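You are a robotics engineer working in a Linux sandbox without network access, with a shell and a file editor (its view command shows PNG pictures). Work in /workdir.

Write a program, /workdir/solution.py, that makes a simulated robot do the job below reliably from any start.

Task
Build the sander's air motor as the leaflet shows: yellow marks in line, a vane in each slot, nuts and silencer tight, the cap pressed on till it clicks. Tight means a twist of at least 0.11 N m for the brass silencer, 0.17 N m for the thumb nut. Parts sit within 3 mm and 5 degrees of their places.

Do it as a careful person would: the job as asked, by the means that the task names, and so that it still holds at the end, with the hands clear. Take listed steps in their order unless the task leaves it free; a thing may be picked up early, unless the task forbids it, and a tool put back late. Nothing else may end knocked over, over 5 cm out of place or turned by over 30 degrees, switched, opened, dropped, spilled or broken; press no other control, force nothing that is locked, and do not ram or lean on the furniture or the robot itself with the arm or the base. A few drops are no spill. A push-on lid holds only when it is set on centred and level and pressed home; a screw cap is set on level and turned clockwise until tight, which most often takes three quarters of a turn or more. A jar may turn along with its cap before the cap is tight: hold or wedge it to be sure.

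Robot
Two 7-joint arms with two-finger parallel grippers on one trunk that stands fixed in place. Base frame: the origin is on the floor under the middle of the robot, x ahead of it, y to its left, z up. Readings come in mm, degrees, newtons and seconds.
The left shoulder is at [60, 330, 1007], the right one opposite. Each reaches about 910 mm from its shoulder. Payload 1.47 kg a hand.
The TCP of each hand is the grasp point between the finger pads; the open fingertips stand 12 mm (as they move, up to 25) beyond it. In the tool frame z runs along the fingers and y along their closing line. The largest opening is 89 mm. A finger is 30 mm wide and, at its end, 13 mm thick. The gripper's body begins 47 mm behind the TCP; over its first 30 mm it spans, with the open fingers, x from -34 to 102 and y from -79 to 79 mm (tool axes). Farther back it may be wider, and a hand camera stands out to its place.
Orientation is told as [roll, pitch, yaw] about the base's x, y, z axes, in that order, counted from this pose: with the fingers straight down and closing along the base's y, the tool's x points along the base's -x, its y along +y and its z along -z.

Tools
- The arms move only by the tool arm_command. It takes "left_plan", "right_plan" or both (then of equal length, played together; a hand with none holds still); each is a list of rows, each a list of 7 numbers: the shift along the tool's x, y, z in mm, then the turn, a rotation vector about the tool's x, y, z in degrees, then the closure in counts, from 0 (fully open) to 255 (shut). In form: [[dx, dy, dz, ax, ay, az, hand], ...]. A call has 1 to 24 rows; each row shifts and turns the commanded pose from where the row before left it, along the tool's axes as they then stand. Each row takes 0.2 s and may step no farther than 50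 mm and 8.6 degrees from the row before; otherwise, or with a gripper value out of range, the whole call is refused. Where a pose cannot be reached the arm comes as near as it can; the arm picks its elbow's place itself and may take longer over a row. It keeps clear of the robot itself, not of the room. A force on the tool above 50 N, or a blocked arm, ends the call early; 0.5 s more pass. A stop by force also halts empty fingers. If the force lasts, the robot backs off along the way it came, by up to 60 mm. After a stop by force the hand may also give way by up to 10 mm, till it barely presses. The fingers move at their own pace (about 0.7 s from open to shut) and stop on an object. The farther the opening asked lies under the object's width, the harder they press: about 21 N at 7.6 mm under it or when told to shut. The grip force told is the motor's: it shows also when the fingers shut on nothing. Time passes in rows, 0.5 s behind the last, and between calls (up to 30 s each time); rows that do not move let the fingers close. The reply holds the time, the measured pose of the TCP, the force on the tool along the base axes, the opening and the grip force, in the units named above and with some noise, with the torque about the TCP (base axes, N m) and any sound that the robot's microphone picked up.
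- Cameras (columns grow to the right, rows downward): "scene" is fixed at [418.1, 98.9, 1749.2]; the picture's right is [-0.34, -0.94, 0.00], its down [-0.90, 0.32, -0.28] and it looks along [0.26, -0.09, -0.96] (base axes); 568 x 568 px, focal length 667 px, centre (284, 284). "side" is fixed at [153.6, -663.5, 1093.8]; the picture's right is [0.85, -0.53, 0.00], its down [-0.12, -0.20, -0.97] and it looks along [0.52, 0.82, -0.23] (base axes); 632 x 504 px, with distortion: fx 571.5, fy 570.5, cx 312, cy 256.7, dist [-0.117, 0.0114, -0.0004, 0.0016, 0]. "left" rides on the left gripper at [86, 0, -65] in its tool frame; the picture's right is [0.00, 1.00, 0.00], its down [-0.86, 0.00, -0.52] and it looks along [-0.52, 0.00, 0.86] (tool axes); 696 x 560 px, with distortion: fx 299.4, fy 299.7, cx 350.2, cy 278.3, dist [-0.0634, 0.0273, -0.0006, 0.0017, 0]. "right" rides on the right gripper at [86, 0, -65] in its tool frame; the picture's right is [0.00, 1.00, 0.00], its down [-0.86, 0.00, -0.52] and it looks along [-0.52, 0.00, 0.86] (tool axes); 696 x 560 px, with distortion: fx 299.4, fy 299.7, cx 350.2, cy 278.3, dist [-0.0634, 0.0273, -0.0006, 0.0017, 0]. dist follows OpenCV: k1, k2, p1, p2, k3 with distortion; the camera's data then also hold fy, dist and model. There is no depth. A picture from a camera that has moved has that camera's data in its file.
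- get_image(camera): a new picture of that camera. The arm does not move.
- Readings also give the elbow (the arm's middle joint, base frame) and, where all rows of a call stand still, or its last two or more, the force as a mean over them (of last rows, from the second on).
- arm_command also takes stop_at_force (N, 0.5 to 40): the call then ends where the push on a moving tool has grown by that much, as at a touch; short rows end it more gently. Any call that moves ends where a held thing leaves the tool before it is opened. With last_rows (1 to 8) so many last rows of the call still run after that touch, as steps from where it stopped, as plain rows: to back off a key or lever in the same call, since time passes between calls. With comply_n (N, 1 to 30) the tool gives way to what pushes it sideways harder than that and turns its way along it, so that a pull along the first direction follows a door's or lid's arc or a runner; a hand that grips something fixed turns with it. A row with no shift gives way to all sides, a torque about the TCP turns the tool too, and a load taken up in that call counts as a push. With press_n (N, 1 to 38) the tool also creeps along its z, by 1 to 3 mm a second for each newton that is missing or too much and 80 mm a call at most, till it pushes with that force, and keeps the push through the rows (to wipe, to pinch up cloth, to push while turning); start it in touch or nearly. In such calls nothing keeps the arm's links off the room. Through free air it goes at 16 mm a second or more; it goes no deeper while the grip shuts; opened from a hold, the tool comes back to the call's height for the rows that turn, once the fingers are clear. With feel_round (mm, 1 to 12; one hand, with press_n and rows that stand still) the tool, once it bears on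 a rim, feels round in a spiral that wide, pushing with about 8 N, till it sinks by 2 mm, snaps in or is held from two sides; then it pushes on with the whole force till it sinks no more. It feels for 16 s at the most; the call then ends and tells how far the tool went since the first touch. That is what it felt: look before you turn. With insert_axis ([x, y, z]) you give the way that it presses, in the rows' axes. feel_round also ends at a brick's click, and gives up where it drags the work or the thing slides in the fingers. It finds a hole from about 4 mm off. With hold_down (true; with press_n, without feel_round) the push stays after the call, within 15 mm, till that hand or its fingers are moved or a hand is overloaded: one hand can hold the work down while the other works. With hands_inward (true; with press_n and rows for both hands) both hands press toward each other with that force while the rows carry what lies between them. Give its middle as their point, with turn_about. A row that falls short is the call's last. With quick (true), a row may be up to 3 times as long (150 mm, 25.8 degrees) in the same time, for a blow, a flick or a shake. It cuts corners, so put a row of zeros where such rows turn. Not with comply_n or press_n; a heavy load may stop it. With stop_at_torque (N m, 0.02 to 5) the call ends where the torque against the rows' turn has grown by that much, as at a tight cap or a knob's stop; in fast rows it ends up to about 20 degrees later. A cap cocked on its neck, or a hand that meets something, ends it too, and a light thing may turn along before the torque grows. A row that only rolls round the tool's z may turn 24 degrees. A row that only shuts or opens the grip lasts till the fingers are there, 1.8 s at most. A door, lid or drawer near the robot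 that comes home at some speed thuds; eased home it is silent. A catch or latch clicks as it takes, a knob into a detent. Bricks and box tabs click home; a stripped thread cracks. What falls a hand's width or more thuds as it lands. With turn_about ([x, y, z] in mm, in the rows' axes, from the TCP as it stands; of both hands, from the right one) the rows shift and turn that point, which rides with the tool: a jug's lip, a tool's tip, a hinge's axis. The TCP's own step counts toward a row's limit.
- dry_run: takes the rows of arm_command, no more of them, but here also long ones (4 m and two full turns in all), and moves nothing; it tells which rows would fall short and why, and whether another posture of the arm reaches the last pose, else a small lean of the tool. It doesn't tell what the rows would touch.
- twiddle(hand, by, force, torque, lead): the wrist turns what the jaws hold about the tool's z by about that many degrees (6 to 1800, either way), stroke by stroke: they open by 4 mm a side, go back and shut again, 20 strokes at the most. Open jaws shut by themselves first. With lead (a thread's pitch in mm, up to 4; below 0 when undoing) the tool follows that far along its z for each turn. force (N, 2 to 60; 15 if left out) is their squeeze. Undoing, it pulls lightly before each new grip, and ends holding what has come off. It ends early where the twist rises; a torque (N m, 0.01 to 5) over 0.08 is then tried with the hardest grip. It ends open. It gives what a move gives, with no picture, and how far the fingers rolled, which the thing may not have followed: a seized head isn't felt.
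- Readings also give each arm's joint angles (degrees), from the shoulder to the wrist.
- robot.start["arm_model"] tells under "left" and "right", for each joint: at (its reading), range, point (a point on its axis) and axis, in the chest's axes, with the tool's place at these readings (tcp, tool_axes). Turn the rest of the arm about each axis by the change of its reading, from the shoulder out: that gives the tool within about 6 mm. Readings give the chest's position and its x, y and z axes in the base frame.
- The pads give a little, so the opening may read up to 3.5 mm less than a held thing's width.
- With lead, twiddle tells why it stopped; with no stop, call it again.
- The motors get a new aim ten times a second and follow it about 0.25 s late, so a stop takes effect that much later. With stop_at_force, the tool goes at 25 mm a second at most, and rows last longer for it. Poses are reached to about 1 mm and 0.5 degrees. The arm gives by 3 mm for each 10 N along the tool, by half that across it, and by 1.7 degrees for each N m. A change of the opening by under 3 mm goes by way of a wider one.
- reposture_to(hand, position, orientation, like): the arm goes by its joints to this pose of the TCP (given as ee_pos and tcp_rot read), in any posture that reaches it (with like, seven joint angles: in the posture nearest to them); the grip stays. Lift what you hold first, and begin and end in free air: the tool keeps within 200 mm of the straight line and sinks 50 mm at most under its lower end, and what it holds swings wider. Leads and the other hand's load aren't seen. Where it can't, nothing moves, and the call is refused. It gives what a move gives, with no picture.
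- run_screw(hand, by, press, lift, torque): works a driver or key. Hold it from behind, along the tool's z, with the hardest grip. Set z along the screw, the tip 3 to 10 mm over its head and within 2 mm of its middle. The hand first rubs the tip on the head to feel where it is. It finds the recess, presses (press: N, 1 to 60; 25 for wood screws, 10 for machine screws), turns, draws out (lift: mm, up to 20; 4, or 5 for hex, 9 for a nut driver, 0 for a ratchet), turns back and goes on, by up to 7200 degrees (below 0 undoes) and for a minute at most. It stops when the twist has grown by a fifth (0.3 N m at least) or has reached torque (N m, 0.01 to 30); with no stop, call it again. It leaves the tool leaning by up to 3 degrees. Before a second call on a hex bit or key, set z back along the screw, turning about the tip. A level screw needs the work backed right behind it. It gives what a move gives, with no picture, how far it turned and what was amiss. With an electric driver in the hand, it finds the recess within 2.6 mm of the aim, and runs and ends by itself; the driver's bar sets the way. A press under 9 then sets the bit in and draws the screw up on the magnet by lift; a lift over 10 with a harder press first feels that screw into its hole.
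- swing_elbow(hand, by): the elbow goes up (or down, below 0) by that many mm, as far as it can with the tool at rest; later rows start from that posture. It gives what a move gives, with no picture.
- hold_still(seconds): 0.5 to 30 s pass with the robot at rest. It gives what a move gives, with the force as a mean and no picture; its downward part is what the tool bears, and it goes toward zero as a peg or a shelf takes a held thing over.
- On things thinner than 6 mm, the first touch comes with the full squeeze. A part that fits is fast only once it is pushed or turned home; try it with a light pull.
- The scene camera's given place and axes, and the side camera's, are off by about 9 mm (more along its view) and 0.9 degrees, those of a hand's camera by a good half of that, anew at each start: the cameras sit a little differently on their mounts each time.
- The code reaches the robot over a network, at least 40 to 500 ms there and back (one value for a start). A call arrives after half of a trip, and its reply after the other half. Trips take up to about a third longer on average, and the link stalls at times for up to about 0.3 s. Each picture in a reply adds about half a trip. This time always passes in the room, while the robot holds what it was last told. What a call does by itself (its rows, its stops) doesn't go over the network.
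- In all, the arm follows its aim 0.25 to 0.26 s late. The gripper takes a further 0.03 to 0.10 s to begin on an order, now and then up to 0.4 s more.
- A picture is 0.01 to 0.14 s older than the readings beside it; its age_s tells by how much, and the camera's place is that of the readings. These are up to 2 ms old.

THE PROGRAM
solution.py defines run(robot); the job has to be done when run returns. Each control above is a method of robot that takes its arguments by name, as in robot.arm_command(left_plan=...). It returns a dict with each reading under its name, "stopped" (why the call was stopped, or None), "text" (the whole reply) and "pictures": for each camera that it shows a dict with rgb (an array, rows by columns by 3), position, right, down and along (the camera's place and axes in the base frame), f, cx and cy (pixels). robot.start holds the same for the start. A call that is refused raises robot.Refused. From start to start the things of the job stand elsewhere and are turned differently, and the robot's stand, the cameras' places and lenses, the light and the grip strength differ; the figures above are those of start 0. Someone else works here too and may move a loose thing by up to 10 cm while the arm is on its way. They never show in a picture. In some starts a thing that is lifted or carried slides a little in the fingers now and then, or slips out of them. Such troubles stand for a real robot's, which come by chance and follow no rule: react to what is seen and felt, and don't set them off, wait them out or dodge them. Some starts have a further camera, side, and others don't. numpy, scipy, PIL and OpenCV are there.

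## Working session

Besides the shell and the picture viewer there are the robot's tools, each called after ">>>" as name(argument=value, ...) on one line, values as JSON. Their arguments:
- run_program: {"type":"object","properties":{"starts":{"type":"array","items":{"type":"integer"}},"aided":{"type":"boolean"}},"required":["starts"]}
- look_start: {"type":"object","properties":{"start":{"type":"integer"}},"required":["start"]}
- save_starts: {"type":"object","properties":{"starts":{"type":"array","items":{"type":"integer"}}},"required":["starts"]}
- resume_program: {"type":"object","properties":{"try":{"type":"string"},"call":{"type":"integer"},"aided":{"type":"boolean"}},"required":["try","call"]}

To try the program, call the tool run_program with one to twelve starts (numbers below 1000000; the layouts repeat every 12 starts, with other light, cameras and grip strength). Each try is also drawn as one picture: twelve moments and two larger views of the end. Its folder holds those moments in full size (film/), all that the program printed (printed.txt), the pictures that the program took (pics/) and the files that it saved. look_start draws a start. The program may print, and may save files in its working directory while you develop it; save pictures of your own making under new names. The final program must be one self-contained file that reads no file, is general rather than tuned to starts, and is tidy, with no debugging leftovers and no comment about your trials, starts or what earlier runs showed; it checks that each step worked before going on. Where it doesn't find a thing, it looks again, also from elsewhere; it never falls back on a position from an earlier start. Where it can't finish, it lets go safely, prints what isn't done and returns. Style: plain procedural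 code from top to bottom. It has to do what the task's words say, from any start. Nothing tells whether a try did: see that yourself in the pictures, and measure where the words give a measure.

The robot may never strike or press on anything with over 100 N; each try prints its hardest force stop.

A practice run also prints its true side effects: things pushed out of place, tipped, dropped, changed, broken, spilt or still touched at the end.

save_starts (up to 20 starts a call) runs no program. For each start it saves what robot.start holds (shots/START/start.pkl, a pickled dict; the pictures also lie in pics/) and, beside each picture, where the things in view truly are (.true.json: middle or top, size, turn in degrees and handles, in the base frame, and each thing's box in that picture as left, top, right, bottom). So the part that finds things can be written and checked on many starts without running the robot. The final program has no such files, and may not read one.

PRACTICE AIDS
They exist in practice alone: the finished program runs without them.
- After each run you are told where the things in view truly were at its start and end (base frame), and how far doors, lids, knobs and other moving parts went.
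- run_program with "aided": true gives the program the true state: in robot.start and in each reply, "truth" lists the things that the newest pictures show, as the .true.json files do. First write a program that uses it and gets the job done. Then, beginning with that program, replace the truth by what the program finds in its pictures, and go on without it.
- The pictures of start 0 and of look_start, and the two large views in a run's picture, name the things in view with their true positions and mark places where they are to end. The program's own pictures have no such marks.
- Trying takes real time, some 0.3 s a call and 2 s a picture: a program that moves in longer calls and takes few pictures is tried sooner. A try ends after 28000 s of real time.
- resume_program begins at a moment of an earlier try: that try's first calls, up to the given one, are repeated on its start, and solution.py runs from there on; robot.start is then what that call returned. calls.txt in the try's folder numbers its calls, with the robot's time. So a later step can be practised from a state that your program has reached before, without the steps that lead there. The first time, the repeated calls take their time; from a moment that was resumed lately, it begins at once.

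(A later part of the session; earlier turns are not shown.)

```bash
cd /workdir; cat src/e_grasp.py
```

```text
# ---------------------------------------------------------------- choosing a grasp

# For each upright part: its width between the pads, the height on it that the pads reach down to,
# and the lowest that a fingertip's corner may come.
GRIPS = {
    "bearing": (32.0, 4.0, 2.0), "rotor": (40.0, 33.0, 27.0), "cylinder": (58.7, 12.0, 6.0),
    "vane": (3.6, 22.0, 18.0), "plate": (58.7, 2.5, 1.8), "nut": (24.4, 7.5, 3.0),
    "cap": (44.8, 4.0, 2.5), "silencer": (22.5, 10.5, 9.5),
}

# For each part that lies anyhow: the widths that it can be pinched at, each with its heights on
# the part, with the directions across it and with how far the fingertips may go past its axis.
ANY_WAY, ENDWAYS = np.c_[circle(1), np.zeros(24)], [(0, 0, 1), (0, 0, -1)]
PINCHES = {
    "bearing": [(32.0, [5], ANY_WAY, 99), (10.0, [5], ENDWAYS, -2)],
    "rotor": [(40.0, [38], ANY_WAY, 99), (31.3, [37.6], ENDWAYS, -8)],
    "nut": [(24.4, [12.5], ANY_WAY, 99), (18.0, [9], ENDWAYS, 99)],
    "cap": [(44.8, [6], ANY_WAY, 99), (14.0, [7], ENDWAYS, -2)],
    "silencer": [(22.5, [13], ANY_WAY, 99)],
    "cylinder": [(58.7, [16], ANY_WAY[::12], 99)], "plate": [(58.7, [5], ANY_WAY[::12], 99)],
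    "vane": [(11.8, [7, 24], ANY_WAY[::12], 99), (3.6, [7, 24], ANY_WAY[6::12], 99), (31.2, [15.6], ENDWAYS, 99)],
}

# The turns from upright in which a part may be let go, where they are not just the ways it may lie.
LET_GO = {
    "vane": RESTS["vane"] + [(180, 0, 0)], "cylinder": [(0, 0, 0)], "bearing": [(0, angle, 0) for angle in (0, 50, 90)],
    "plate": [(angle, 0, 0) for angle in (0, 60, -60, 75, -75, 180)],
    "nut": [(0, angle, 0) for angle in (0, 54, 90, 105, 180)], "cap": [(0, angle, 0) for angle in (0, 55, 90, 180)],
}

# The room that upright things take: centre, half sizes of a core, rounding round it, and height.
BULK = {
    "bearing": [((0, 0), (0, 0), 16, 10)], "nut": [((0, 0), (0, 0), 12.5, 18)], "cap": [((0, 0), (0, 0), 22.5, 14)],
    "rotor": [((0, 0), (0, 0), 20, 53.5), ((0, 0), (0, 0), 6, 68)],
    "silencer": [((0, 0), (0, 0), 12, 18), ((0, 0), (0, 0), 9, 42)],
    "vane": [((0, 0), (6, 2), 0, 31)],
    "cylinder": [((0, 0), (0, 0), 29.5, 32), ((0, 0), (0, 22), 20, 32), ((0, 0), (0, 45), 10, 32)],
    "plate": [((0, 0), (0, 0), 29.5, 10), ((0, 0), (0, 22), 20, 10), ((0, 0), (0, 45), 10, 10),
              ((0, 0), (0, 0), 19.5, 15)],
    "vane block": [((0, 0), (24, 100), 0, 20)], "rotor block": [((0, 0), (32, 60), 0, 32)],
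    "housing": [((0, -26), (34, 86), 0, 0), ((0, -26), (49.5, 107.5), 0, -27)]
               + [((0, y), (0, 0), 3, STUD_TOP) for y in STUD_Y]
               + [((x, y - 26), (0, 0), 4.5, -23) for x in (-41, 41) for y in (-99, 99)],
}


def distance_to_things(points, without=None):
    """How far points are from the nearest thing on the bench, up to 99."""
    least = np.full(points.shape[:-1], 99.0)
    for name, frame in state["things"].items():
        if name == without or np.linalg.norm(points[..., ::16, :2] - frame[:2, 3], axis=-1).min() > 180:
            continue
        pieces = BULK[kind_of(name)]
        if not stands(frame):
            body = carry(frame, np.vstack(SOLIDS[kind_of(name)]))
            frame = pose(body.mean(0))
            pieces = [((0, 0), np.ptp(body, axis=0)[:2] / 2, 0, body[:, 2].max() - frame[2, 3])]
        local = carry(inverse(frame), points)
        for centre, half, rounding, top in pieces:
            beside = np.linalg.norm(np.maximum(abs(local[..., :2] - centre) - half, 0), axis=-1) - rounding
            least = np.minimum(least, np.maximum(beside, local[..., 2] - top))
    return least


def clearance(frames, width, without=None):
    """For each of some hand poses, its least distance from the bench, the things on it and the leaflet."""
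    frames, body = np.array(frames), hand_points(width)
    points = body @ frames[:, :3, :3].transpose(0, 2, 1) + frames[:, None, :3, 3]
    height = points[..., 2] - state["bench"]
    bench = np.where(body[:, 2] < -20, height - 4, np.where(height > 0.2, 30, 0))
    x, y, _ = np.moveaxis(carry(inverse(state["leaflet"]), points), -1, 0)
    leaflet = np.maximum(0.84 * (0.65 * height - x), abs(y) - 212) - np.where(body[:, 2] < -20, 12, 2)
    return np.min([bench, leaflet, distance_to_things(points + (0, 0, 0.5), without)], (0, 2))


def grip_pose(kind, yaw, tilt):
    """The hand's pose in an upright part's frame. The hand leans about the closing line only, so
    that the pads lie flat on the part; the part then sits nearer to the fingertips' lower corner.
    A vane is held by the pads' edge instead, which keeps the fingers off the rotor's shaft."""
    width, reach_down, corner = GRIPS[kind]
    aside = -9.0 if kind == "vane" else np.clip(0.45 * tilt, -8, 8)
    drop = 15 * abs(np.sin(np.radians(tilt))) - aside * np.sin(np.radians(tilt))
    tip = upright((0, 0, max(reach_down, corner + drop)), yaw) @ FINGERS_DOWN @ pose(turn=(0, tilt, 0))
    return tip @ pose((aside, 0, -fingertip(width)))


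def usual_grips(kind):
    """The ways to hold an upright part: its width, how much wider the fingers open, the grips and their costs."""
    yaws = {"vane": (0, 180), "cylinder": (90, 270, 78, 102, 258, 282)}
    yaws["plate"] = yaws["cylinder"]
    tilts = (6,) if kind == "vane" else range(-50, 55, 5)
    grips = np.array([grip_pose(kind, yaw, tilt) for yaw in yaws.get(kind, range(0, 360, 15)) for tilt in tilts])
    return [(GRIPS[kind][0], 14, grips, np.zeros(len(grips)))]


def odd_grips(kind, part):
    """The ways to hold a part as it lies, told like the usual ones. The fingertips' lower corner
    goes as far below the pinched point as what the part lies on allows."""
    groups = []
    for width, heights, directions, deepest in PINCHES[kind]:
        grips, costs = [], []
        for closing in np.array(directions) @ part[:3, :3].T:
            if abs(closing[2]) > (0.5 if kind == "vane" else 0.12):
                continue
            down = (closing * closing[2] - (0, 0, 1)) / np.linalg.norm(closing[:2])
            level = np.eye(4)
            level[:3, :3] = np.transpose([np.cross(closing, down), closing, down])
            for height in heights:
                level[:3, 3] = carry(part, (0, 0, height))
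                below = min(9.0, level[2, 3] - lowest(kind, part) - 0.6)
                for tilt in range(-65, 70, 5):
                    sine, cosine = np.sin(np.radians(tilt)), np.cos(np.radians(tilt))
                    for aside in (0, 7, 11, 14, -7, -11, -14):
                        depth = min(deepest, (below - 15 * abs(sine) - aside * sine) / cosine)
                        if min(deepest, 0.35 * below) <= depth < 14 and 15 - abs(aside) > 0.35 * below:
                            hand = level @ pose(turn=(0, tilt, 0)) @ pose((-aside, 0, depth - fingertip(width)))
                            grips.append(inverse(part) @ hand)
                            costs.append(10 + 0.4 * abs(aside) - 0.5 * depth)
        if grips:
            groups.append((width, 8, np.array(grips), np.array(costs)))
    return groups


def strain(hand, frames):
    """How awkward poses are for an arm; infinite where they cannot be held or left upward."""
    length = np.maximum(stretch(hand, frames), stretch(hand, raised(frames, 20)))
    margin, hang, lean = 180 - abs(roll(hand, frames) - 180), droop(hand, frames), 180 - tilt_of(frames)
    cost = (0.5 * np.maximum(0, length - 622) + 0.3 * np.maximum(0, 30 - margin) + 40 * np.maximum(0, 0.1 - hang)
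            + 0.3 * lean + 0.02 * np.maximum(0, lean - 40) ** 2 + 4 * np.maximum(0, -SIDE[hand] * bearing_of(hand, frames) - 38))
    barred = (length > ARM_LENGTH) | (margin < 10) | (hang < -0.15) | (lean > 66)
    for frame in state["barred"][hand]:
        barred = barred | (gap(frames, frame) < 60) & ((frames[..., :3, :3] * frame[:3, :3]).sum((-1, -2)) > 2.92)
    return np.where(barred, np.inf, cost)


def roll_between(hand, a, b):
    return abs(roll(hand, a) - roll(hand, b))


def best_grasp(hand, name, targets, target_costs):
    """The easiest way to take a part and to put it at one of the targets, or None. A vane goes into
    the rotor, which is the target that costs nothing, in its usual grip only."""
    kind, part = kind_of(name), state["things"][name]
    groups = usual_grips(kind) if stands(part) else []
    if np.any(target_costs) or not stands(part) and kind != "vane":
        groups += odd_grips(kind, part)
    best, limit = None, np.inf
    for width, gape, grips, costs in groups:
        costs = costs + strain(hand, part @ grips) + 0.02 * roll_between(hand, part @ grips, state["aim"][hand])
        grips, costs = grips[costs < limit], costs[costs < limit]
        if not len(grips):
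            continue
        room = np.minimum(*(clearance(part @ grips, width + more, name) for more in (0, gape)))
        grips, costs = grips[room > 1], (costs + 2 * np.maximum(0, 8 - room))[room > 1]
        ends = targets @ grips[:, None]
        tips = ends[..., 2, 3] + fingertip(width) * ends[..., 2, 2] - abs(ends[..., 2, :2]) @ (15, width / 2 + 17)
        falls = np.maximum(0, state["bench"] + 0.9 - tips)
        ends[..., 2, 3] += falls
        totals = (costs[:, None] + target_costs + strain(hand, ends) + np.where(falls < 12, 6 * falls, np.inf)
                  + 0.02 * roll_between(hand, ends, part @ grips[:, None]))
        order = np.argsort(totals, None)
        for first in range(0, min(len(order), 6000), 100):
            rows, columns = np.unravel_index(order[first:first + 100], totals.shape)
            if not totals[rows[0], columns[0]] < limit:
                break
            room = np.minimum(*(clearance(ends[rows, columns], width + more, name) for more in (0, 8)))
            sums = np.where(room > 0.8, totals[rows, columns] + np.maximum(0, 6 - room), np.inf)
            if sums.min() < limit:
                limit, at = sums.min(), sums.argmin()
                best = {"cost": limit, "hand": hand, "name": name, "width": width, "gape": gape, "grip": grips[rows[at]],
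                        "target": raised(targets[columns[at]], falls[rows[at], columns[at]]), "targets": (targets, target_costs)}
    return best


def easiest(plans):
    return min(filter(None, plans), key=lambda plan: plan["cost"], default=None)


def resting_places(hand, name, next_hands):
    """Poses at free spots of the bench in which a part can be set down for a better grip, and their
    costs. Upright is best; a part that lies should lie across the way to the shoulder."""
    kind = kind_of(name)
    spots = np.array([(x, y, state["bench"]) for x in range(500, 760, 15) for y in range(-400, 401, 15)])
    room = distance_to_things(spots[:, None], name)[:, 0] - np.ptp(np.vstack(SOLIDS[kind]), axis=0).max() / 2
    far = {h: np.linalg.norm((spots - state["shoulder"][h])[:, :2], axis=1) for h in HANDS}
    farthest = np.maximum(far[hand], np.min([far[h] for h in next_hands], 0))
    ranks = (0.02 * np.linalg.norm(spots - state["things"][name][:3, 3], axis=1) + 0.1 * np.maximum(0, farthest - 560)
             + 0.3 * np.maximum(0, 60 - room) + np.where((room > 15) & (farthest < 680), 0, np.inf))
    places, costs = [], []
    for _ in range(4):
        spot_at, rank = spots[ranks.argmin()], ranks.min()
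        ranks[np.linalg.norm(spots - spot_at, axis=1) < 60] = np.inf
        ahead = bearing_of(hand, pose(spot_at))
        for turn in LET_GO.get(kind, RESTS[kind]):
            lying = pose(turn=turn) @ pose((0, 0, -MIDDLE[kind]))
            lying = raised(lying, -lowest(kind, lying))
            tilt = tilt_of(lying) % 180 if kind == "vane" else tilt_of(lying)
            for yaw in range(0, 360, 15):
                places.append(upright(spot_at, ahead + yaw) @ lying)
                along = abs((upright((0, 0, 0), yaw) @ lying)[0, 1 if kind == "plate" else 2])
                costs.append(1 + rank + 2 * tilt + 100 * along)
    return np.array(places), np.array(costs)


def best_drag(hand, name):
    """The easiest way to drag a part into the open, with the shut fingertips on its top, or None.
    It is best dragged along its own axis, so that it does not roll."""
    kind, part = kind_of(name), state["things"][name]
    body, middle = carry(part, np.vstack(SOLIDS[kind])), middle_of(kind, part)
    ways = np.array([(*way, 0) for length in (30, 55, 80) for way in circle(length)])
    lengths = np.linalg.norm(ways, axis=1)
    room = distance_to_things(body + (0, 0, 1) + ways[:, None, None] * np.linspace(0, 1, 7)[:, None, None], name).min(2)
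    outside = np.linalg.norm(np.maximum(0, abs(middle + ways - (640, 0, 0)) - (130, 400, np.inf)), axis=1)
    way_costs = (3 * np.maximum(0, 45 - room[:, -1]) + 10 * np.maximum(0, np.minimum(room[:, 0], 3) - room.min(1))
                 + 0.2 * lengths + 2 * outside + 40 * (1 - abs(ways @ part[:3, 2]) / lengths))
    frames = np.array([hand_pose((0, 0, 0), yaw) @ pose(turn=(0, tilt, 0)) for yaw in range(0, 360, 15) for tilt in range(-50, 55, 25)])
    corners = np.c_[-15 * np.sign(frames[:, 2, 0].round(3)), np.zeros(len(frames)), np.full(len(frames), fingertip(0))]
    frames[:, :3, 3] = np.r_[middle[:2], body[:, 2].max()] - (frames[:, :3, :3] @ corners[..., None])[..., 0]
    costs = strain(hand, frames) + 0.02 * roll_between(hand, frames, state["aim"][hand])
    for at in way_costs.argsort()[:16] if costs.min() < np.inf else ():
        totals = way_costs[at] + costs + strain(hand, pose(ways[at]) @ frames)
        for share in np.linspace(0, 1, 5):
            live = totals < np.inf
            if live.any():
                clear = clearance(pose(share * ways[at]) @ frames[live], 0, name)
                totals[live] += np.where(clear > 0.5, np.maximum(0, 6 - clear), np.inf)
        if totals.min() < np.inf:
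            return {"cost": totals.min(), "hand": hand, "name": name, "start": frames[totals.argmin()], "way": ways[at]}
    return None


# ---------------------------------------------------------------- knowing where things are

LOOSE = {"bearing": 2, "rotor block": 1, "cylinder": 1, "vane block": 1, "plate": 1, "nut": 2, "cap": 1}
STANDS_IN = {"rotor": "rotor block", "silencer": "rotor block", "vane": "vane block"}
GOOD_SCORE = {"bearing": 0.5, "cap": 0.6, "nut": 0.5, "cylinder": 0.45, "plate": 0.68, "housing": 0.65,
              "vane block": 0.72, "rotor block": 0.72}
WHOLE_BENCH = (np.arange(380, 1020, 1.5), np.arange(-560, 640, 1.5))
LOOKOUTS = [(560, 230), (560, -200), (720, 200), (720, -170), (600, 20), (760, 20), (620, -380), (620, 400)]


def wanted(kind):
    """The names of the things of a kind that have not been taken yet."""
    count = {"vane": 5, **LOOSE}.get(kind, 1)
    names = [f"{kind} {k + 1}" for k in range(count)] if count > 1 else [kind]
    return [name for name in names if name not in state["taken"]]


def loose(kind):
    """Those of them whose place is known."""
    return [name for name in wanted(kind) if name in state["things"]]


def note(name, frame):
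    """Records where a thing is, and with a block where the parts in it are."""
    state["things"][name] = frame
    if name == "rotor block":
        contents = {"rotor": pose((0, 26, 10)), "silencer": pose((0, -34, 25))}
    elif name == "vane block":
        contents = {f"vane {k + 1}": pose((0, (2 - k) * VANE_PITCH, 8)) for k in range(5)}
    else:
        contents = {}
    for part, place in contents.items():
        if part not in state["taken"] and part not in state["strayed"]:
            state["things"][part] = frame @ place


def mislay(name, near):
    """Counts a part as lying anyhow, somewhere near a pose."""
    state["things"].pop(name, None)
    state["taken"].discard(name)
    state["strayed"][name] = near[:3, 3]


def miss(name):
    """Forgets where the parts of a kind are, as one was not as expected, and ends the attempt.
    The second time, that one counts as lying anyhow."""
    if name in state["missed"] or name in state["strayed"]:
        mislay(name, state["things"][name])
    else:
        for other in set(loose(kind_of(name))) - set(state["strayed"]):
            del state["things"][other]
    state["missed"].add(name)
    raise Mishap(f"the {kind_of(name)} could not be gripped")


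def survey(view, kinds):
    """Finds the loose things of some kinds in a view, where they stand as they should."""
    for kind in kinds:
        names = wanted(kind)
        if not names or any(name in state["strayed"] for name in names):
            continue
        found = [frame for score, frame in spot(view, kind, count=len(names)) if score > GOOD_SCORE[kind]]
        if found and kind in GRIPS:
            for name in loose(kind):
                del state["things"][name]
        for name, frame in zip(names, found):
            if kind == "vane block" and name in state["things"]:
                turned = abs(wrap(yaw_of(frame) - yaw_of(state["things"][name]))) > 90
                frame = frame @ upright((0, 0, 0), 180 * turned)
            note(name, frame)
            show("  survey " + name, frame)  # dbg


def look_round(place, sides=(50, 170, 290)):
    """Views of a spot from several sides, by the nearer hand."""
    hand = min(HANDS, key=lambda h: np.linalg.norm(place[:2] - state["shoulder"][h][:2]))
    park(OTHER[hand])
    ahead = np.radians(bearing_of(hand, pose(place)))
    views = []
    for turned in sorted(sides, reverse=bool(roll(hand, state["aim"][hand]) > 180)):
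        goals = np.array([within_reach(hand, hand_pose((*place[:2], state["bench"]), np.degrees(ahead) + SIDE[hand] * turned,
                                                       (lean * np.sin(ahead), -lean * np.cos(ahead), 0)) @ pose((0, 0, -height)))
                          for lean in (0, 12, 24) for height in (85, 110, 135, 160)])
        aside = np.linalg.norm(np.cross(np.r_[place[:2], state["bench"]] - goals[:, :3, 3], goals[:, :3, 2]), axis=1)
        costs = aside + 0.3 * goals[:, 2, 3] - 0.5 * tilt_of(goals) + 20 * np.maximum(0, 18 - clearance(goals, 89))
        travel(hand, goals[costs.argmin()], 89)
        views.append(look(hand))
    return views


def examine(name, near):
    """Looks from all sides for a part that lies anyhow near a place. Tells whether it was made out."""
    kind = kind_of(name)
    frame = make_out(look_round(near), kind, near)
    if frame is not None and np.linalg.norm((middle_of(kind, frame) - near)[:2]) > 35:
        near = middle_of(kind, frame)
        frame = make_out(look_round(near), kind, near)
    if frame is not None:
        show(f"  examined {name} tilt {tilt_of(frame):.0f} middle {middle_of(kind, frame)}", frame)  # dbg
        state["things"][name], state["strayed"][name] = frame, middle_of(kind, frame)
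    return frame is not None


def overviews():
    """Views of the bench: from overhead first, then from the hands, part by part."""
    for hand in HANDS:
        park(hand)
    yield look("scene")
    for x, y in LOOKOUTS:
        hand = "left" if y > 0 else "right"
        park(OTHER[hand])
        travel(hand, hand_pose((x, y, state["bench"] + 230), bearing_of(hand, pose((x, y, 0))) + SIDE[hand] * 20), 89)
        yield look(hand)


def find(kind):
    """Makes sure that a part of a kind has been found, and every one of them that has strayed."""
    def sought():
        unknown = [name for name in wanted(kind) if name not in state["things"]]
        return [name for name in unknown if name in state["strayed"]] or ([] if loose(kind) else unknown)

    if not sought():
        return
    tried = []
    for view in overviews():
        survey(view, [STANDS_IN.get(kind, kind)] if "tool" in view else LOOSE)
        for name in sought():
            last = state["strayed"].get(name, state["things"]["housing"][:3, 3])
            places = [place for place, _ in patches(view, kind, WHOLE_BENCH, last)[0]]
            for place in places[:3] + [last]:
                if all(np.linalg.norm((place - other)[:2]) > 30 for other in tried):
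                    tried.append(place)
                    if examine(name, place):
                        break
        if not sought():
            return
    raise Trouble(f"the {kind} is nowhere to be seen")


def measure(view, kind, guess, reach=9.0):
    """An upright part's exact pose near a guess, and the share of its edges seen there."""
    yaws = {"rotor": np.arange(-36, 36, 4), "slots": np.arange(-36, 36, 3), "cylinder": np.arange(-8, 9, 2),
            "plate": np.arange(-8, 9, 2), "vane": (-4, 0, 4)}.get(kind, (0,))
    rough = search(view, kind, guess, shifts(guess, reach, 1.0, yaws))
    frame, found = fit([view], kind, rough, (3, 3, 0.03, 0.01, 0.01, 4 if len(yaws) > 1 else 0.01))
    return frame, found.mean()
```

```bash
cd /workdir; cat src/f_handle.py
```

```text
# ---------------------------------------------------------------- taking and placing

def spun(frame, period=15):
    return [frame @ upright((0, 0, 0), yaw) for yaw in range(0, 360, period)]


def sight(plan):
    """Goes over an upright part and measures where it stands. Gives the plan anew for that place, or None."""
    hand, name = plan["hand"], plan["name"]
    travel(hand, raised(state["things"][name] @ plan["grip"], 40), min(89, GRIPS[kind_of(name)][0] + 30))
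    part, share = measure(look(hand), kind_of(name), state["things"][name])
    show(f"  {name} seen {share:.2f} off {gap(part, state['things'][name]):.1f}", part)  # dbg
    if share < SEEN:
        miss(name)
    if kind_of(name) in STANDS_IN:
        state["missed"].discard(name)
    state["things"][name] = part
    return best_grasp(hand, name, *plan["targets"])


def grasp(plan):
    """Takes a part as planned and lifts it. The fingertips feel for what a flat part lies on."""
    hand, name, width, grip = plan["hand"], plan["name"], plan["width"], plan["grip"]
    kind, part = kind_of(name), state["things"][name]
    goal = part @ grip
    print(f"  grasp {name} {hand} w {width} cost {plan['cost']:.0f} lean {180 - tilt_of(goal):.0f} droop {droop(hand, goal):.2f} roll {roll(hand, goal):.0f} -> lean {180 - tilt_of(plan['target'] @ grip):.0f} droop {droop(hand, plan['target'] @ grip):.2f} roll {roll(hand, plan['target'] @ grip):.0f} tilt {tilt_of(plan['target']):.0f} at", plan['target'][:3, 3].round())  # dbg
    travel(hand, raised(goal, 24), width + plan["gape"])
    flat = carry(goal, hand_points(width))[:, 2].min() < lowest(kind, part) + 1 and not stands(part)
    descend(hand, raised(goal, -2.5 * flat), 1.5 if flat else 4, 3 if flat else 6)
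    if tool(hand)[2, 3] > goal[2, 3] + 2.5 or not arrived(hand, goal):
        print("  touched on the way down", tool(hand)[2, 3] - goal[2, 3], force(hand))  # dbg
        state["barred"][hand].append(goal)
        lift(hand, 30)
        miss(name)
    print("  down", tool(hand)[:3, 3] - goal[:3, 3], force(hand), state["reading"][hand + "_joint angles"])  # dbg
    set_fingers(hand, 0)
    in_hand = inverse(tool(hand)) @ part
    in_hand[1, 3] = inverse(grip)[1, 3]
    if kind == "vane" and stands(part):
        in_hand[:3, :3] = inverse(grip)[:3, :3]
    state["held"][hand] = {"name": name, "width": width, "pose": in_hand, "origin": part}
    if not holding(hand):
        print("  not held", opening(hand))  # dbg
        del state["held"][hand]
        set_fingers(hand, max(width, opening(hand)) + plan["gape"])
        lift(hand, 30)
        miss(name)
    state["taken"].add(name)
    del state["things"][name]
    lift(hand, 30)
    check_hold(hand)


def release(hand):
    """Opens the fingers and draws them up. Gives the name of the part that they held."""
    look(hand)  # dbg
    held = state["held"].pop(hand)
    set_fingers(hand, held["width"] + 8)
    lift(hand, 30)
    return held["name"]


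def downward(hand):
    """The way down, in the tool's axes."""
    return (-tool(hand)[2, :3]).tolist()


def feel_in(hand, width=3):
    """Feels round with the held part, which rests on something, till it sinks or is held from two sides."""
    follow(hand, [state["aim"][hand]] * 3, press_n=8, feel_round=width, insert_axis=downward(hand))
    told(state["reading"])  # dbg


def set_down(hand, place, hover, into_block=False):
    """Lowers the held part onto the bench or into its block, and lets go of it."""
    goal = place @ inverse(state["held"][hand]["pose"])
    travel(hand, raised(goal, hover))
    descend(hand, raised(goal, -3), 1.5, 3)
    if into_block and tool(hand)[2, 3] > goal[2, 3] + 8 and holding(hand):
        feel_in(hand, 5)
        descend(hand, raised(state["aim"][hand], goal[2, 3] - state["aim"][hand][2, 3]), 1.5, 3)
    print("  set down", tool(hand)[:3, 3] - goal[:3, 3], force(hand), state["reading"][hand + "_joint angles"])  # dbg
    lift(hand, 0.8)
    name = release(hand)
    if into_block or stands(place) and name not in state["strayed"]:
        state["taken"].discard(name)
        state["things"][name] = place
    else:
        mislay(name, place)


def put_back(hand):
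    """Frees a hand after a mishap: what it still holds goes back to where it came from. A part
    lost over its block may have dropped back in, so it is looked for there first."""
    held = state["held"][hand]
    name = held["name"]
    from_block = kind_of(name) in STANDS_IN and name not in state["strayed"]
    set_fingers(hand, 0)
    if opening(hand) > 1:
        look(hand)  # dbg
        held["width"] = opening(hand)
        set_down(hand, held["origin"], 45, from_block)
        return
    del state["held"][hand]
    if from_block:
        state["taken"].discard(name)
        state["missed"].add(name)
        state["things"][name] = held["origin"]
    else:
        mislay(name, tool(hand))


def drag(plan):
    """Drags a part that no grip can get at into the open."""
    hand, name, start = plan["hand"], plan["name"], plan["start"]
    part = state["things"][name]
    park(OTHER[hand])
    travel(hand, raised(start, 15), 0)
    descend(hand, raised(start, lowest(kind_of(name), part) + 1 - carry(start, hand_points(0))[:, 2].min()), 1.5, 4)
    print("  drag", name, hand, plan["way"], "lean", 180 - tilt_of(start), tool(hand)[2, 3] - start[2, 3], force(hand))  # dbg
    aim = state["aim"][hand]
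    follow(hand, [aim] * 6 + line(hand, aim, pose(plan["way"]) @ aim, 5), press_n=5, insert_axis=downward(hand))
    print("  dragged", tool(hand)[:3, 3] - start[:3, 3], force(hand))  # dbg
    lift(hand, 30)
    mislay(name, pose(plan["way"]) @ part)


def fetch(kind, places, entry, hands=HANDS):
    """Takes a part of a kind and brings it over one of some places of the housing's frame, higher
    than its entry height. A part that cannot go there as it lies is first set down in a better
    way; strays come first. Gives the hand and that place."""
    targets = state["things"]["housing"] @ np.array(places)
    for _ in range(6):
        find(kind)
        plan = None
        for names in ([name for name in loose(kind) if name in {*state["strayed"], *state["missed"]}], loose(kind)):
            plan = (plan or easiest(best_grasp(hand, name, targets, 0) for name in names for hand in hands)
                    or easiest(best_grasp(hand, name, *resting_places(hand, name, hands)) for name in names for hand in HANDS))
        if not plan:
            plan = easiest(best_drag(hand, name) for name in loose(kind) if name in state["strayed"] for hand in HANDS)
            if not plan:
                miss(loose(kind)[0])
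            drag(plan)
            continue
        hand = plan["hand"]
        park(OTHER[hand])
        if stands(state["things"][plan["name"]]):
            plan = sight(plan)
            if not plan:
                continue
        grasp(plan)
        if plan["targets"][0] is targets:
            place = inverse(state["things"]["housing"]) @ plan["target"]
            travel(hand, raised(state["housing"][hand] @ place @ inverse(state["held"][hand]["pose"]), entry + 10))
            look(hand)  # dbg
            return hand, place
        set_down(hand, plan["target"], 15)
    raise Mishap(f"the {kind} could not be set upright")


NUDGES = [(0, 0), (0, 0), (0, 0.7), (0, -0.7), (0.8, 0), (-0.8, 0), (0, 0), (0.7, 1.2), (-0.7, -1.2), (-0.7, 1.2), (0.7, -1.2)]


def lower(hand, seat, entry, end, enough, limit=7.0):
    """Lowers the held part from above its entry height to its end height, or till it rests lower
    than enough. Wherever it lands on an edge it tries a little aside, and at last it feels round."""
    in_hand = state["held"][hand]["pose"]
    height = entry + 7
    for nudge in NUDGES + [None]:
        if nudge:
            goal = seat @ pose((*nudge, 0)) @ inverse(in_hand)
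            for _ in range(3):
                move(hand, raised(goal, height + 2.5))
                if gap(tool(hand), goal) < 1.3:
                    break
        else:
            feel_in(hand, 5)
            goal[:2, 3] = state["aim"][hand][:2, 3]
        touched = holding(hand) and descend(hand, raised(goal, end), limit / 3, limit)
        height = (tool(hand) @ in_hand)[2, 3] - seat[2, 3]
        show(f"  lower {nudge} {touched} F {force(hand)}", inverse(seat) @ tool(hand) @ in_hand)  # dbg
        if height < enough or not holding(hand):
            return
    raise Mishap(f"the {kind_of(state['held'][hand]['name'])} does not go in")


def press(place, newtons=0, hands=HANDS):
    """Touches a spot of the housing's frame with shut fingertips, and presses on it if asked.
    Gives the height over that spot at which it was felt in the end."""
    options = []
    for hand in hands:
        aim = state["aim"][hand]
        point = carry(state["housing"][hand], place) + (0, 0, fingertip(0))
        frames = np.array([hand_pose(point, yaw) for yaw in yaw_and_lean(aim)[0] + np.arange(0, 360, 15)])
        costs = (strain(hand, frames) + 0.05 * roll_between(hand, frames, aim) + 0.1 * gap(frames, aim)
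                 + 10 * np.maximum(0, 7 - clearance(raised(frames, 7), 0)))
        options.append((costs.min(), hand, frames[costs.argmin()]))
    _, hand, goal = min(options, key=lambda option: option[0])
    park(OTHER[hand])
    travel(hand, raised(goal, 14), 0)
    touched = descend(hand, raised(goal, -5), 2, 4)
    print("  touch", hand, tool(hand)[2, 3] - goal[2, 3], force(hand))  # dbg
    if touched and newtons:
        follow(hand, [state["aim"][hand]] * 10, press_n=newtons)
        print("  pressed", tool(hand)[2, 3] - goal[2, 3], force(hand), state["heard"][-8:])  # dbg
    height = tool(hand)[2, 3] - goal[2, 3]
    move(hand, raised(goal, 35), 10)
    return height


def views_of(place):
    """Views of a spot of the housing's frame, each with the housing's pose for it: first by the
    hand that is there, then from all sides."""
    point = state["things"]["housing"] @ place
    hand = min(HANDS, key=lambda h: gap(state["aim"][h], point))
    yield look(hand), state["housing"][hand]
    for view in look_round(point[:3, 3]):
        yield view, state["housing"][view["hand"]]


def check_seat(name, place):
    """Makes sure by eye that a part sits at its place in the housing's frame. Gives its pose there."""
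    kind = kind_of(name)
    state["things"][name] = state["things"]["housing"] @ place
    for view, housing in views_of(place):
        found, share = measure(view, kind, housing @ place, 2)
        show(f"  {kind} seated {share:.2f}", inverse(housing @ place) @ found)  # dbg
        if share > 0.35 and gap(found, housing @ place) < 2.5:
            return inverse(housing) @ found
    mislay(name, state["things"][name])
    raise Mishap(f"the {kind} does not sit at its place")


def slot(angle, radius=14.2, z=14.5):
    """A vane's pose over the rotor's slot at an angle, in the housing's frame."""
    return upright((0, 0, z), angle) @ pose((radius, 0, 0))


def count_vanes(expected):
    """Looks which slots of the rotor are empty. Tells whether as many as expected hold a vane."""
    fill = np.zeros(5)
    for view, housing in views_of(pose()):
        rotor, share = measure(view, "slots", housing @ upright((0, 0, ROTOR_Z), state["rotor yaw"]), 1)
        if share < SEEN:
            continue
        state["rotor yaw"] = yaw_of(inverse(housing) @ rotor)
        angles = state["rotor yaw"] + 72 * np.arange(5)
        tops = np.array([carry(housing @ slot(angle, 0, 31), np.linspace((11, 0, 0), (18, 0, 0), 8)) for angle in angles])
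        fill = np.maximum(fill, materials(colours(view, pixels(view, tops)))["brown"].mean(1))
        print("  slots", round(share, 2), angles.round() % 360, fill)  # dbg
        state["empty slots"] = np.flatnonzero(fill < 0.4)
        taken = [name for name in state["taken"] if kind_of(name) == "vane"]
        for name, angle in zip(taken, angles[fill >= 0.4]):
            state["things"][name] = state["things"]["housing"] @ slot(angle, z=0.3)
        if len(state["empty slots"]) == 5 - expected:
            return True
    return False


def outermost_vane(hand):
    """How far from the rotor's axis the vanes on the bore's wide side stand, at the most."""
    view, housing = look(hand), state["housing"][hand]
    rotor, _ = measure(view, "slots", housing @ pose((0, 0, ROTOR_Z)), 1)
    radii = np.arange(15, 26, 0.1)
    spokes = [rotor @ upright((0, 0, 31.3 - ROTOR_Z), angle) for angle in range(0, 360, 72)]
    tops = [carry(spoke, radii[:, None] * (1, 0, 0)) for spoke in spokes if abs(yaw_of(inverse(housing) @ spoke)) < 90]
    brown = colours(view, pixels(view, np.array(tops)), cv2.INTER_CUBIC) @ (1, 0, -1)
    on_vane = brown >= 0.62 * np.maximum(brown.max(1, keepdims=True), 30)
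    print("  ends", (radii * on_vane).max(1) - 5.7)  # dbg
    return (radii * on_vane).max() - 5.7


# ---------------------------------------------------------------- turning things tight

def reach_round(foot, height, width, yaw=None):
    """Sets the open fingers of the better hand upright round a part that stands at a spot of the
    housing's frame, with their tips at a height over its foot. Gives the hand."""
    goals = {}
    for hand in HANDS:
        point = carry(state["housing"][hand], foot) + (0, 0, height + fingertip(width))
        ahead = bearing_of(hand, pose(point)) - 45 if yaw is None else yaw_of(state["housing"][hand]) + yaw
        goals[hand] = hand_pose(point, ahead)
    hand = min(HANDS, key=lambda h: stretch(h, goals[h]))
    park(OTHER[hand])
    travel(hand, raised(goals[hand], 25), width + 10)
    if descend(hand, goals[hand], 3, 5):
        lift(hand, 30)
        raise Mishap("the fingers do not get round the part")
    return hand


def stroke(hand, width, angle, pitch):
    """Grips, turns clockwise, opens and turns back. Tells whether the twist rose on the way;
    the hand then stays where that happened."""
    count = int(np.ceil(abs(angle) / 24))
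    step = angle / count
    ask_opening(hand, width - 8)
    shut = state["closure"][hand]
    ask_opening(hand, width + 8)
    wide = state["closure"][hand]
    rows = ([[0, 0, 0, 0, 0, 0, shut]] + [[0, 0, pitch * step / 360, 0, 0, step, shut]] * count
            + [[0, 0, 0, 0, 0, 0, wide]] + [[0, 0, 0, 0, 0, -step, wide]] * count)
    stopped = command("arm_command", **{hand + "_plan": rows}, stop_at_torque=0.1)["stopped"]
    if stopped:
        print("  stroke", stopped)  # dbg
        resume_aim(hand)
    else:
        state["aim"][hand] = raised(state["aim"][hand], -pitch * angle / 360)
    return bool(stopped)


def twist(hand, angle):
    """Rolls the hand clockwise by a small angle and gives the torque that then resists it."""
    rows = [[0, 0, 0, 0, 0, turn, state["closure"][hand]] for turn in (angle, 0, 0)]
    command("arm_command", **{hand + "_plan": rows})
    state["aim"][hand] = state["aim"][hand] @ upright((0, 0, 0), angle)
    return state["reading"][hand + "_wrist_torque"][2]
```

```bash
cd /workdir; cat src/g_steps.py; cat dev/wrap.py; cat dev/full.py; cat dev/sum.sh
```

```text
# ---------------------------------------------------------------- the steps

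def find_housing():
    """The housing's rough pose, and the overhead view that shows it."""
    for hand in HANDS:
        park(hand)
    view = look("scene")
    state["leaflet"] = spot_leaflet(view)
    score, guess = spot(view, "housing")[0]
    show(f"housing {score:.2f}", guess)  # dbg
    if score < GOOD_SCORE["housing"]:
        raise Mishap("the housing is not to be seen")
    return raised(guess, HOUSING_HEIGHT), view


def get_ready():
    guess, view = find_housing()
    for hand in ("right", "left"):
        calibrate(hand, guess)
    housing = state["things"]["housing"] = state["housing"]["left"]
    state["bench"] = np.mean([state["housing"][hand][2, 3] for hand in HANDS]) - HOUSING_HEIGHT
    rough = search(view, "housing", guess, shifts(guess, 4, 1.0, range(-2, 3)))
    shown, _ = fit([view], "housing", rough, (15, 15, 25, 1, 1, 2), reaches=(4, 3, 2, 1.5, 1.5))
    state["mount error"]["scene"] = inverse(view["eye"]) @ housing @ inverse(shown) @ view["eye"]
    view = next(overviews())
    state["leaflet"] = spot_leaflet(view)
    survey(view, LOOSE)


def fit_bearing(height):
    hand, place = fetch("bearing", spun(pose((0, 0, height + 7.8))), 2)
    place = raised(place, -7.8)
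    lower(hand, state["housing"][hand] @ place, 10, 6.8, 8.3)
    name = release(hand)
    for newtons in (15, 25, 35):
        felt = press((0, 0, height + 10), newtons)
        if felt < 1.5:
            break
    check_seat(name, place)
    if felt > 2.5:
        mislay(name, state["things"][name])
        raise Mishap("the bearing does not go home")


def fit_rotor():
    hand, place = fetch("rotor", spun(pose((0, 0, ROTOR_Z))), 22)
    lower(hand, state["housing"][hand] @ place, 22, -3, 9)
    state["rotor yaw"] = yaw_of(check_seat(release(hand), place))


def fit_cylinder():
    hand, place = fetch("cylinder", [pose()], 52)
    lower(hand, state["housing"][hand] @ place, 52, -3, 12)
    check_seat(release(hand), place)
    if not count_vanes(0):
        raise Trouble("the rotor's slots cannot be made out")


def fit_vane():
    """A vane goes in where the bore is a little wider than it needs. It then swings the rotor on,
    which brings the next slot there, and is let go where the bore keeps it deep in its slot."""
    empty = state["empty slots"]
    angle = ((state["rotor yaw"] + 72 * empty - 165) % 360).min() + 165
    hand, place = fetch("vane", spun(slot(angle), 180), 17.5, ["right"])
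    facing, housing = inverse(slot(angle)) @ place, state["housing"][hand]
    rotor, share = measure(look(hand), "slots", housing @ upright((0, 0, ROTOR_Z), angle), 1)
    show(f"  rotor {share:.2f} for {angle:.1f}", inverse(housing) @ rotor)  # dbg
    if share > SEEN:
        angle += wrap(yaw_of(inverse(housing) @ rotor) - angle, 72)
        housing = upright(np.r_[(rotor[:2, 3] + housing[:2, 3]) / 2, housing[2, 3]], yaw_of(housing))
    lower(hand, housing @ slot(angle) @ facing, 17.5, 0, 7, 4)
    if holding(hand):
        grip = facing @ inverse(state["held"][hand]["pose"])
        follow(hand, [housing @ slot(*at) @ grip for at in np.linspace((angle, 14.2), (156, 13.4), 12)[1:]])
        print("  swung", force(hand))  # dbg
    name = release(hand)
    if not count_vanes(6 - len(empty)):
        mislay(name, housing)
        raise Mishap("the vane is not in its slot")


def settle_vanes():
    """Turns the rotor by its shaft, leaning it toward the narrow side of the bore, which pushes
    the vanes home that have crept outward."""
    for _ in range(4):
        hand = reach_round((0, 0, ROTOR_Z), 59, 12)
        set_fingers(hand, 4)
        move(hand, pose(-1.5 * state["housing"][hand][:3, 0]) @ state["aim"][hand])
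        stroke(hand, 12, 216 + wrap(state["rotor yaw"] - 156, 72), 0)
        set_fingers(hand, 20)
        lift(hand, 30)
        radius = outermost_vane(hand)
        if not count_vanes(5):
            raise Trouble("not every slot holds a vane")
        if radius < 16.05:
            break


def fit_plate():
    hand, place = fetch("plate", spun(pose((0, 0, PLATE_Z)), 180), 19)
    lower(hand, state["housing"][hand] @ place, 19, -3, 10)
    check_seat(release(hand), place)


def set_on_thread(kind, feet, entry):
    """Sets a nut or the silencer on one of some threads, given by where its foot is to end."""
    hand, place = fetch(kind, [frame for foot in feet for frame in spun(pose(foot) @ pose((0, 0, 4)))], entry - 4)
    place = raised(place, -4)
    seat = state["housing"][hand] @ place
    for _ in range(3):
        lower(hand, seat, entry, 0, entry + 8, 4)
        if not holding(hand) or gap(tool(hand) @ state["held"][hand]["pose"], seat) < 2:
            break
    if holding(hand):
        feel_in(hand)
        show("  felt", inverse(state["housing"][hand] @ place) @ tool(hand) @ state["held"][hand]["pose"])  # dbg
    check_seat(release(hand), raised(place, THREAD_START))


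def set_nut():
    seated = [state["things"][name] for name in state["taken"] if kind_of(name) == "nut"]
    free = [y for y in STUD_Y if all(gap(nut, state["things"]["housing"] @ pose((0, y, 0))) > 10 for nut in seated)]
    set_on_thread("nut", [(0, y, NUT_Z) for y in free], 12)


def tighten_nut(y):
    """Quick strokes run the nut nearly down; the last turn and the twist are done with the hardest grip."""
    width, height = GRIPS["nut"][0], THREAD_START
    for _ in range(3):
        hand = reach_round((0, y, NUT_Z + max(0, height)), 8.5, width)
        for _ in range(max(1, int((height - 1) / NUT_PITCH * 360 / 264))):
            if stroke(hand, width, 264, NUT_PITCH):
                set_fingers(hand, 0)
                for _ in range(3):
                    twist(hand, -24)
                set_fingers(hand, width + 8)
                break
        for _ in range(3):
            stopped = command("twiddle", hand=hand, by=720, lead=NUT_PITCH, torque=NUT_TORQUE)["stopped"] or ""
            told(state["reading"])  # dbg
            resume_aim(hand)
            if stopped:
                break
        set_fingers(hand, width + 8)
        lift(hand, 30)
        height = press((0, y, NUT_Z + 18))
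        if "torque" in stopped and abs(height) < 2:
            return
    raise Trouble("the nut does not get tight")


def fit_cap():
    hand, place = fetch("cap", spun(pose((0, 0, CAP_Z + 1))), 6)
    state["heard"] = ""
    lower(hand, state["housing"][hand] @ place, 6, -2, 1.5, 5)
    check_seat(release(hand), place)
    for newtons in (15, 25, 35):
        press((0, 0, CAP_Z + 14.7), newtons)
        if "snap" in state["heard"] or "click" in state["heard"]:
            return
    raise Trouble("the cap did not click")


def set_silencer():
    set_on_thread("silencer", [(0, PORT_Y, SILENCER_Z)], 10)


def tighten_silencer():
    """Quarter turns keep the pads on the silencer's flats; the last one goes in small steps, by feel."""
    width, height = GRIPS["silencer"][0], THREAD_START
    for _ in range(3):
        hand = reach_round((0, PORT_Y, SILENCER_Z + max(0, height)), 10, width, -45)
        first_yaw, torque = yaw_and_lean(state["aim"][hand])[0], 0
        for _ in range(int(height / SILENCER_PITCH * 4) + 4):
            if stroke(hand, width, 90, SILENCER_PITCH):
                break
        for _ in range(4):
            set_fingers(hand, 0)
            while torque < SILENCER_TORQUE and wrap(first_yaw - yaw_and_lean(state["aim"][hand])[0]) < 92:
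                torque = twist(hand, 4)
                print("  twist", torque, opening(hand), force(hand))  # dbg
            set_fingers(hand, width + 8)
            if torque >= SILENCER_TORQUE:
                break
            move(hand, state["aim"][hand] @ upright((0, 0, 0), -90))
        lift(hand, 45)
        height = press((0, PORT_Y, SILENCER_Z + 42))
        if torque >= SILENCER_TORQUE and abs(height) < 2:
            return
    raise Trouble("the silencer does not get tight")


STEPS = [
    ("finding the housing", get_ready),
    ("lower bearing", fit_bearing, -10),
    ("rotor", fit_rotor),
    ("cylinder", fit_cylinder),
    *[(f"vane {k + 1}", fit_vane) for k in range(5)],
    ("settling the vanes", settle_vanes),
    ("end plate", fit_plate),
    ("upper bearing", fit_bearing, PLATE_Z + 5),
    *[(f"nut {k + 1}", set_nut) for k in range(2)],
    *[(f"tightening nut {k + 1}", tighten_nut, y) for k, y in enumerate(STUD_Y)],
    ("cap", fit_cap),
    ("silencer", set_silencer),
    ("tightening the silencer", tighten_silencer),
]


def persist(title, step, *arguments):
    """Does a step, and after a mishap frees the hands and begins it anew."""
    for attempt in range(1, ATTEMPTS + 1):
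        try:
            for hand in list(state["held"]):
                put_back(hand)
            return step(*arguments)
        except Mishap as mishap:
            if attempt == ATTEMPTS:
                raise
            print(f"{title}: {mishap}; trying again")
            for hand in HANDS:
                resume_aim(hand)


def clear_hands():
    for hand in HANDS:
        park(hand)


def run(robot):
    begin(robot)
    for done, step in enumerate(STEPS):
        try:
            persist(*step)
        except Trouble as trouble:
            print(f"Stopped: {trouble}. Not done: {', '.join(title for title, *_ in STEPS[done:])}.")
            break
    else:
        print("The air motor is built.")
    try:
        persist("clearing the hands", clear_hands)
    except Trouble as trouble:
        print(f"The hands are not clear: {trouble}.")

# ---- dev wrapper
import pickle, os, time as _time
np.set_printoptions(precision=2, suppress=True, linewidth=200)
_print = print
def print(*a, **k):
    if 'file' in k: return _print(*a, **k)
    with open('log.txt', 'a') as f: _print(*a, file=f)
_command, _look, _log = command, look, dict(n=0, t0=_time.time())
def command(name, **a):
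    r = _command(name, **a); _log['n'] += 1
    if r.get('truth') is not None: _log['truth'] = r['truth']
    if 'time' in r:
        h = a.get('hand') or ('left' if 'left_plan' in a else 'right' if 'right_plan' in a else _log.get('h', 'left')); _log['h'] = h
        o = {k: v for k, v in a.items() if not k.endswith('plan')}
        extra = [k + ':' + str(v) for k, v in r.items() if not k.startswith(('left', 'right', 'chest')) and k not in ('text', 'time', 'pictures', 'truth', 'stopped')]
        with open('trace.txt', 'a') as f:
            print(_log['n'], r['time'], name[:7], h[0], len(a.get(h + '_plan', [])), o or '', r[h + '_ee_pos'], r[h + '_tcp_rot'], 'F', r[h + '_contact_force'], 'T', r[h + '_wrist_torque'], 'w', r[h + '_grip_width'], r[h + '_gripper_force'], 'J', [round(j) for j in r[h + '_joint angles']], (r['stopped'] or '')[:70], *[e for e in extra if not e.startswith('stopped in')], file=f)
    return r
def look(camera):
    v = _look(camera)
    pickle.dump({k: x for k, x in v.items() if k != 'image'} | dict(gains=state['gains'][camera], truth=_log.get('truth'), held=state['held'].get(camera), things=dict(state['things']), bench=state['bench'], housing=dict(state['housing'])), open(f"v{_log['n']:04d}.pkl", 'wb'))
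    if camera in state['held'] and _log.get('truth'):
        name, held = state['held'][camera]['name'], state['held'][camera]['pose']; k = kind_of(name)
        mid = carry(v['tool'] @ held, (0, 0, dict(bearing=5, rotor=34, cylinder=16, vane=15.7, plate=7.5, nut=9, cap=7, silencer=21)[k]))
        near = [t for t in _log['truth'] if t['name'].endswith(k)]
        if near:
            t = min(near, key=lambda t: np.linalg.norm(t['centre'] - mid))
            print('  TRUE', _log['n'], name, (t['centre'] - mid).round(1), 'tool', ((t['centre'] - mid) @ v['tool'][:3, :3]).round(1), 'tilt', t['tilt'], 'w', opening(camera))
    return v
def save(tag):
    pickle.dump(({k: v for k, v in state.items() if k != 'robot'}, _log['n']), open(f'state_{tag}.pkl', 'wb'))
    print('SAVED', tag, 'call', _log['n'], 'sim', state['reading']['time'], 'real', round(_time.time() - _log['t0']))
def restore(robot, path):
    s, n = pickle.load(open(path, 'rb')); state.update(s); state['robot'] = robot; _log['n'] = n
    if 'time' in robot.start: state['reading'] = robot.start
def show(tag, T):
    print(tag, T[:3, 3].round(2), turn_of(T).round(1))
def start_up(robot, path):
    restore(robot, path); state.setdefault('taken', set()); state.setdefault('held', {})
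def told(r):
    print('   |', ' | '.join(l for l in r['text'].split('\n') if not l.startswith(('left_', 'right_', 'chest', 'time')))[:260])
import traceback
_begin, _persist, _run, _follow = begin, persist, run, follow
ALL = list(STEPS)
def begin(robot):
    global STEPS
    _begin(robot) if not RESUME else restore(robot, RESUME)
    STEPS = [s for k, s in enumerate(ALL) if (k >= state.get('next', 0)) and (k in ONLY if ONLY else True)]
    _log['rng'] = np.random.default_rng(int(abs(state['reading']['left_ee_pos'][0]) * 10)); _log['chaos'] = dict(CHAOS)
    if 'by' in CHAOS:
        x = robot.start['truth'] if 'truth' in robot.start else []
        x = [t for t in x if t['name'] == 'ball bearing'][0]['centre'][:2]
        n = int(np.argmin([np.hypot(x[0] - a, x[1] - b) for a, b in [(556,184),(539,158),(536,222),(612,144),(613,201),(529,196),(529,166),(708,193),(565,102),(573,177),(609,208),(585,155)]]))
        _log['chaos'] = {k: 1 for k in CHAOS['by'].get(n, '').split()}; _log['rng'] = np.random.default_rng(n + 100 * CHAOS.get('seed', 0))
def persist(title, step, *a):
    print('==', title)
    try:
        _persist(title, step, *a)
    except Trouble as e:
        _print('FAILED', title, repr(e)); print(traceback.format_exc()); look('scene'); raise
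    k = [s[0] for s in ALL].index(title) + 1 if title in [s[0] for s in ALL] else 99
    state['next'] = k; save(str(k))
    if k == len(ALL): _print('ALL DONE')
    if title in ('settling the vanes', 'vane 5'): print('  RADII', radii(look(min(HANDS, key=lambda h: gap(state['aim'][h], state['things']['housing'])))))
def follow(hand, poses, **o):
    held = state['held'].get(hand)
    if held and not o and len(poses) > 8 and _log['chaos'].get(kind_of(held['name']), 0) > 0 and held['name'] not in state['strayed']:
        rng = _log['rng']; _log['chaos'][kind_of(held['name'])] -= 1
        k = rng.integers(3, max(4, len(poses) // 2)); _follow(hand, poses[:k])
        at = state['aim'][hand]; ahead = np.radians(bearing_of(hand, at))
        lean = pose(turn=rng.choice([-1, 1]) * rng.uniform(35, 60) * np.array([np.cos(ahead), np.sin(ahead), 0]))
        tipped = raised(at, 25); tipped[:3, :3] = lean[:3, :3] @ at[:3, :3]
        _follow(hand, line(hand, at, tipped, 20)); print('  CHAOS drop', held['name'], at[:3, 3].round())
        set_fingers(hand, held['width'] + 25); ask_opening(hand, 0); _follow(hand, line(hand, state['aim'][hand], at, 20))
        return 'the held thing left the tool'
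    return _follow(hand, poses, **o)
def run(robot):
    try:
        _run(robot)
        if CHAOS.get('pull') and state.get('next') == 99:
            hand = reach_round((0, 0, CAP_Z + 1), 5, 44.8, 90)
            set_fingers(hand, 0); z0 = tool(hand)[2, 3]; aim = state['aim'][hand]
            for k in range(1, 9):
                follow(hand, [raised(aim, 0.6 * k)] * 3)
                print('  PULL', k, round(tool(hand)[2, 3] - z0, 1), force(hand), state['reading'].get('heard'))
                if force(hand)[2] < -6: break
            follow(hand, [aim] * 2); set_fingers(hand, 54); lift(hand, 30); park(hand)
    except Exception as e:
        print(traceback.format_exc()); _print('CRASH', repr(e))
def radii(v):
    H=state['housing'][v['hand']]
    rot,share=measure(v,'slots',H@upright((0,0,ROTOR_Z),156),1.5)
    out=[]
    yaw=yaw_of(inverse(H)@rot); yaw=156+wrap(yaw-156,72)
    for k in range(5):
        a=yaw-72*k
        rs=np.arange(4,29,.1); F=upright(np.r_[rot[:2,3],H[2,3]+31.3],yaw_of(H)+a)
        pts=np.array([[carry(F,(r,y,0)) for r in rs] for y in (-.6,0,.6)])
        c=colours(v,pixels(v,pts),cv2.INTER_CUBIC).mean(0); s=c[:,0]-c[:,2]
        top=np.percentile(s,80)
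        if top<35: continue
        on=np.flatnonzero(s>.62*top)
        out.append(f"{a%360:.0f}:{rs[on[-1]]-5.7:.1f}")
    return ' '.join(out)
#!/bin/bash
for d in "$@"; do echo "--- $d $(tail -1 $d/printed.txt | cut -c1-100)"; grep -E "CHAOS|trying again|fell short|touched on|not held|examined|Stopped|unwind|RADII|grasp.*cost [0-9]{2,} .*tilt [1-9]|not clear" $d/log.txt | sed -E 's/; trying again//; s/\] \[.*//; s/ +/ /g' | cut -c1-130; done
```

```bash
cd /workdir; ls runs | tail -30; grep -ho "heard:[a-z ,]*" runs/030_*/trace.txt | sort | uniq -c; grep -ho "heard:[a-z ,]*" runs/031_*/trace.txt | sort | uniq -c; cat dev/ed.py
```

```text
028_start8
028_start9
029_start0
029_start10
029_start3
029_start4
030_start100
030_start101
030_start102
030_start103
030_start104
030_start105
030_start106
030_start107
030_start108
030_start109
030_start110
030_start111
031_start112
031_start113
031_start114
031_start115
031_start116
031_start117
031_start118
031_start119
031_start120
031_start121
031_start122
031_start123
     12 heard:snap
      3 heard:thud
     10 heard:pop
     13 heard:snap
      2 heard:thud
def sub(path, old, new, count=1):
    path='/workdir/src/'+path; s=open(path).read(); assert old in s, (path, old); open(path,'w').write(s.replace(old,new,count))
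def between(path, start, end, new):
    path='/workdir/src/'+path; s=open(path).read(); a=s.index(start); b=s.index(end,a+1) if end else len(s); open(path,'w').write(s[:a]+new+s[b:])
```

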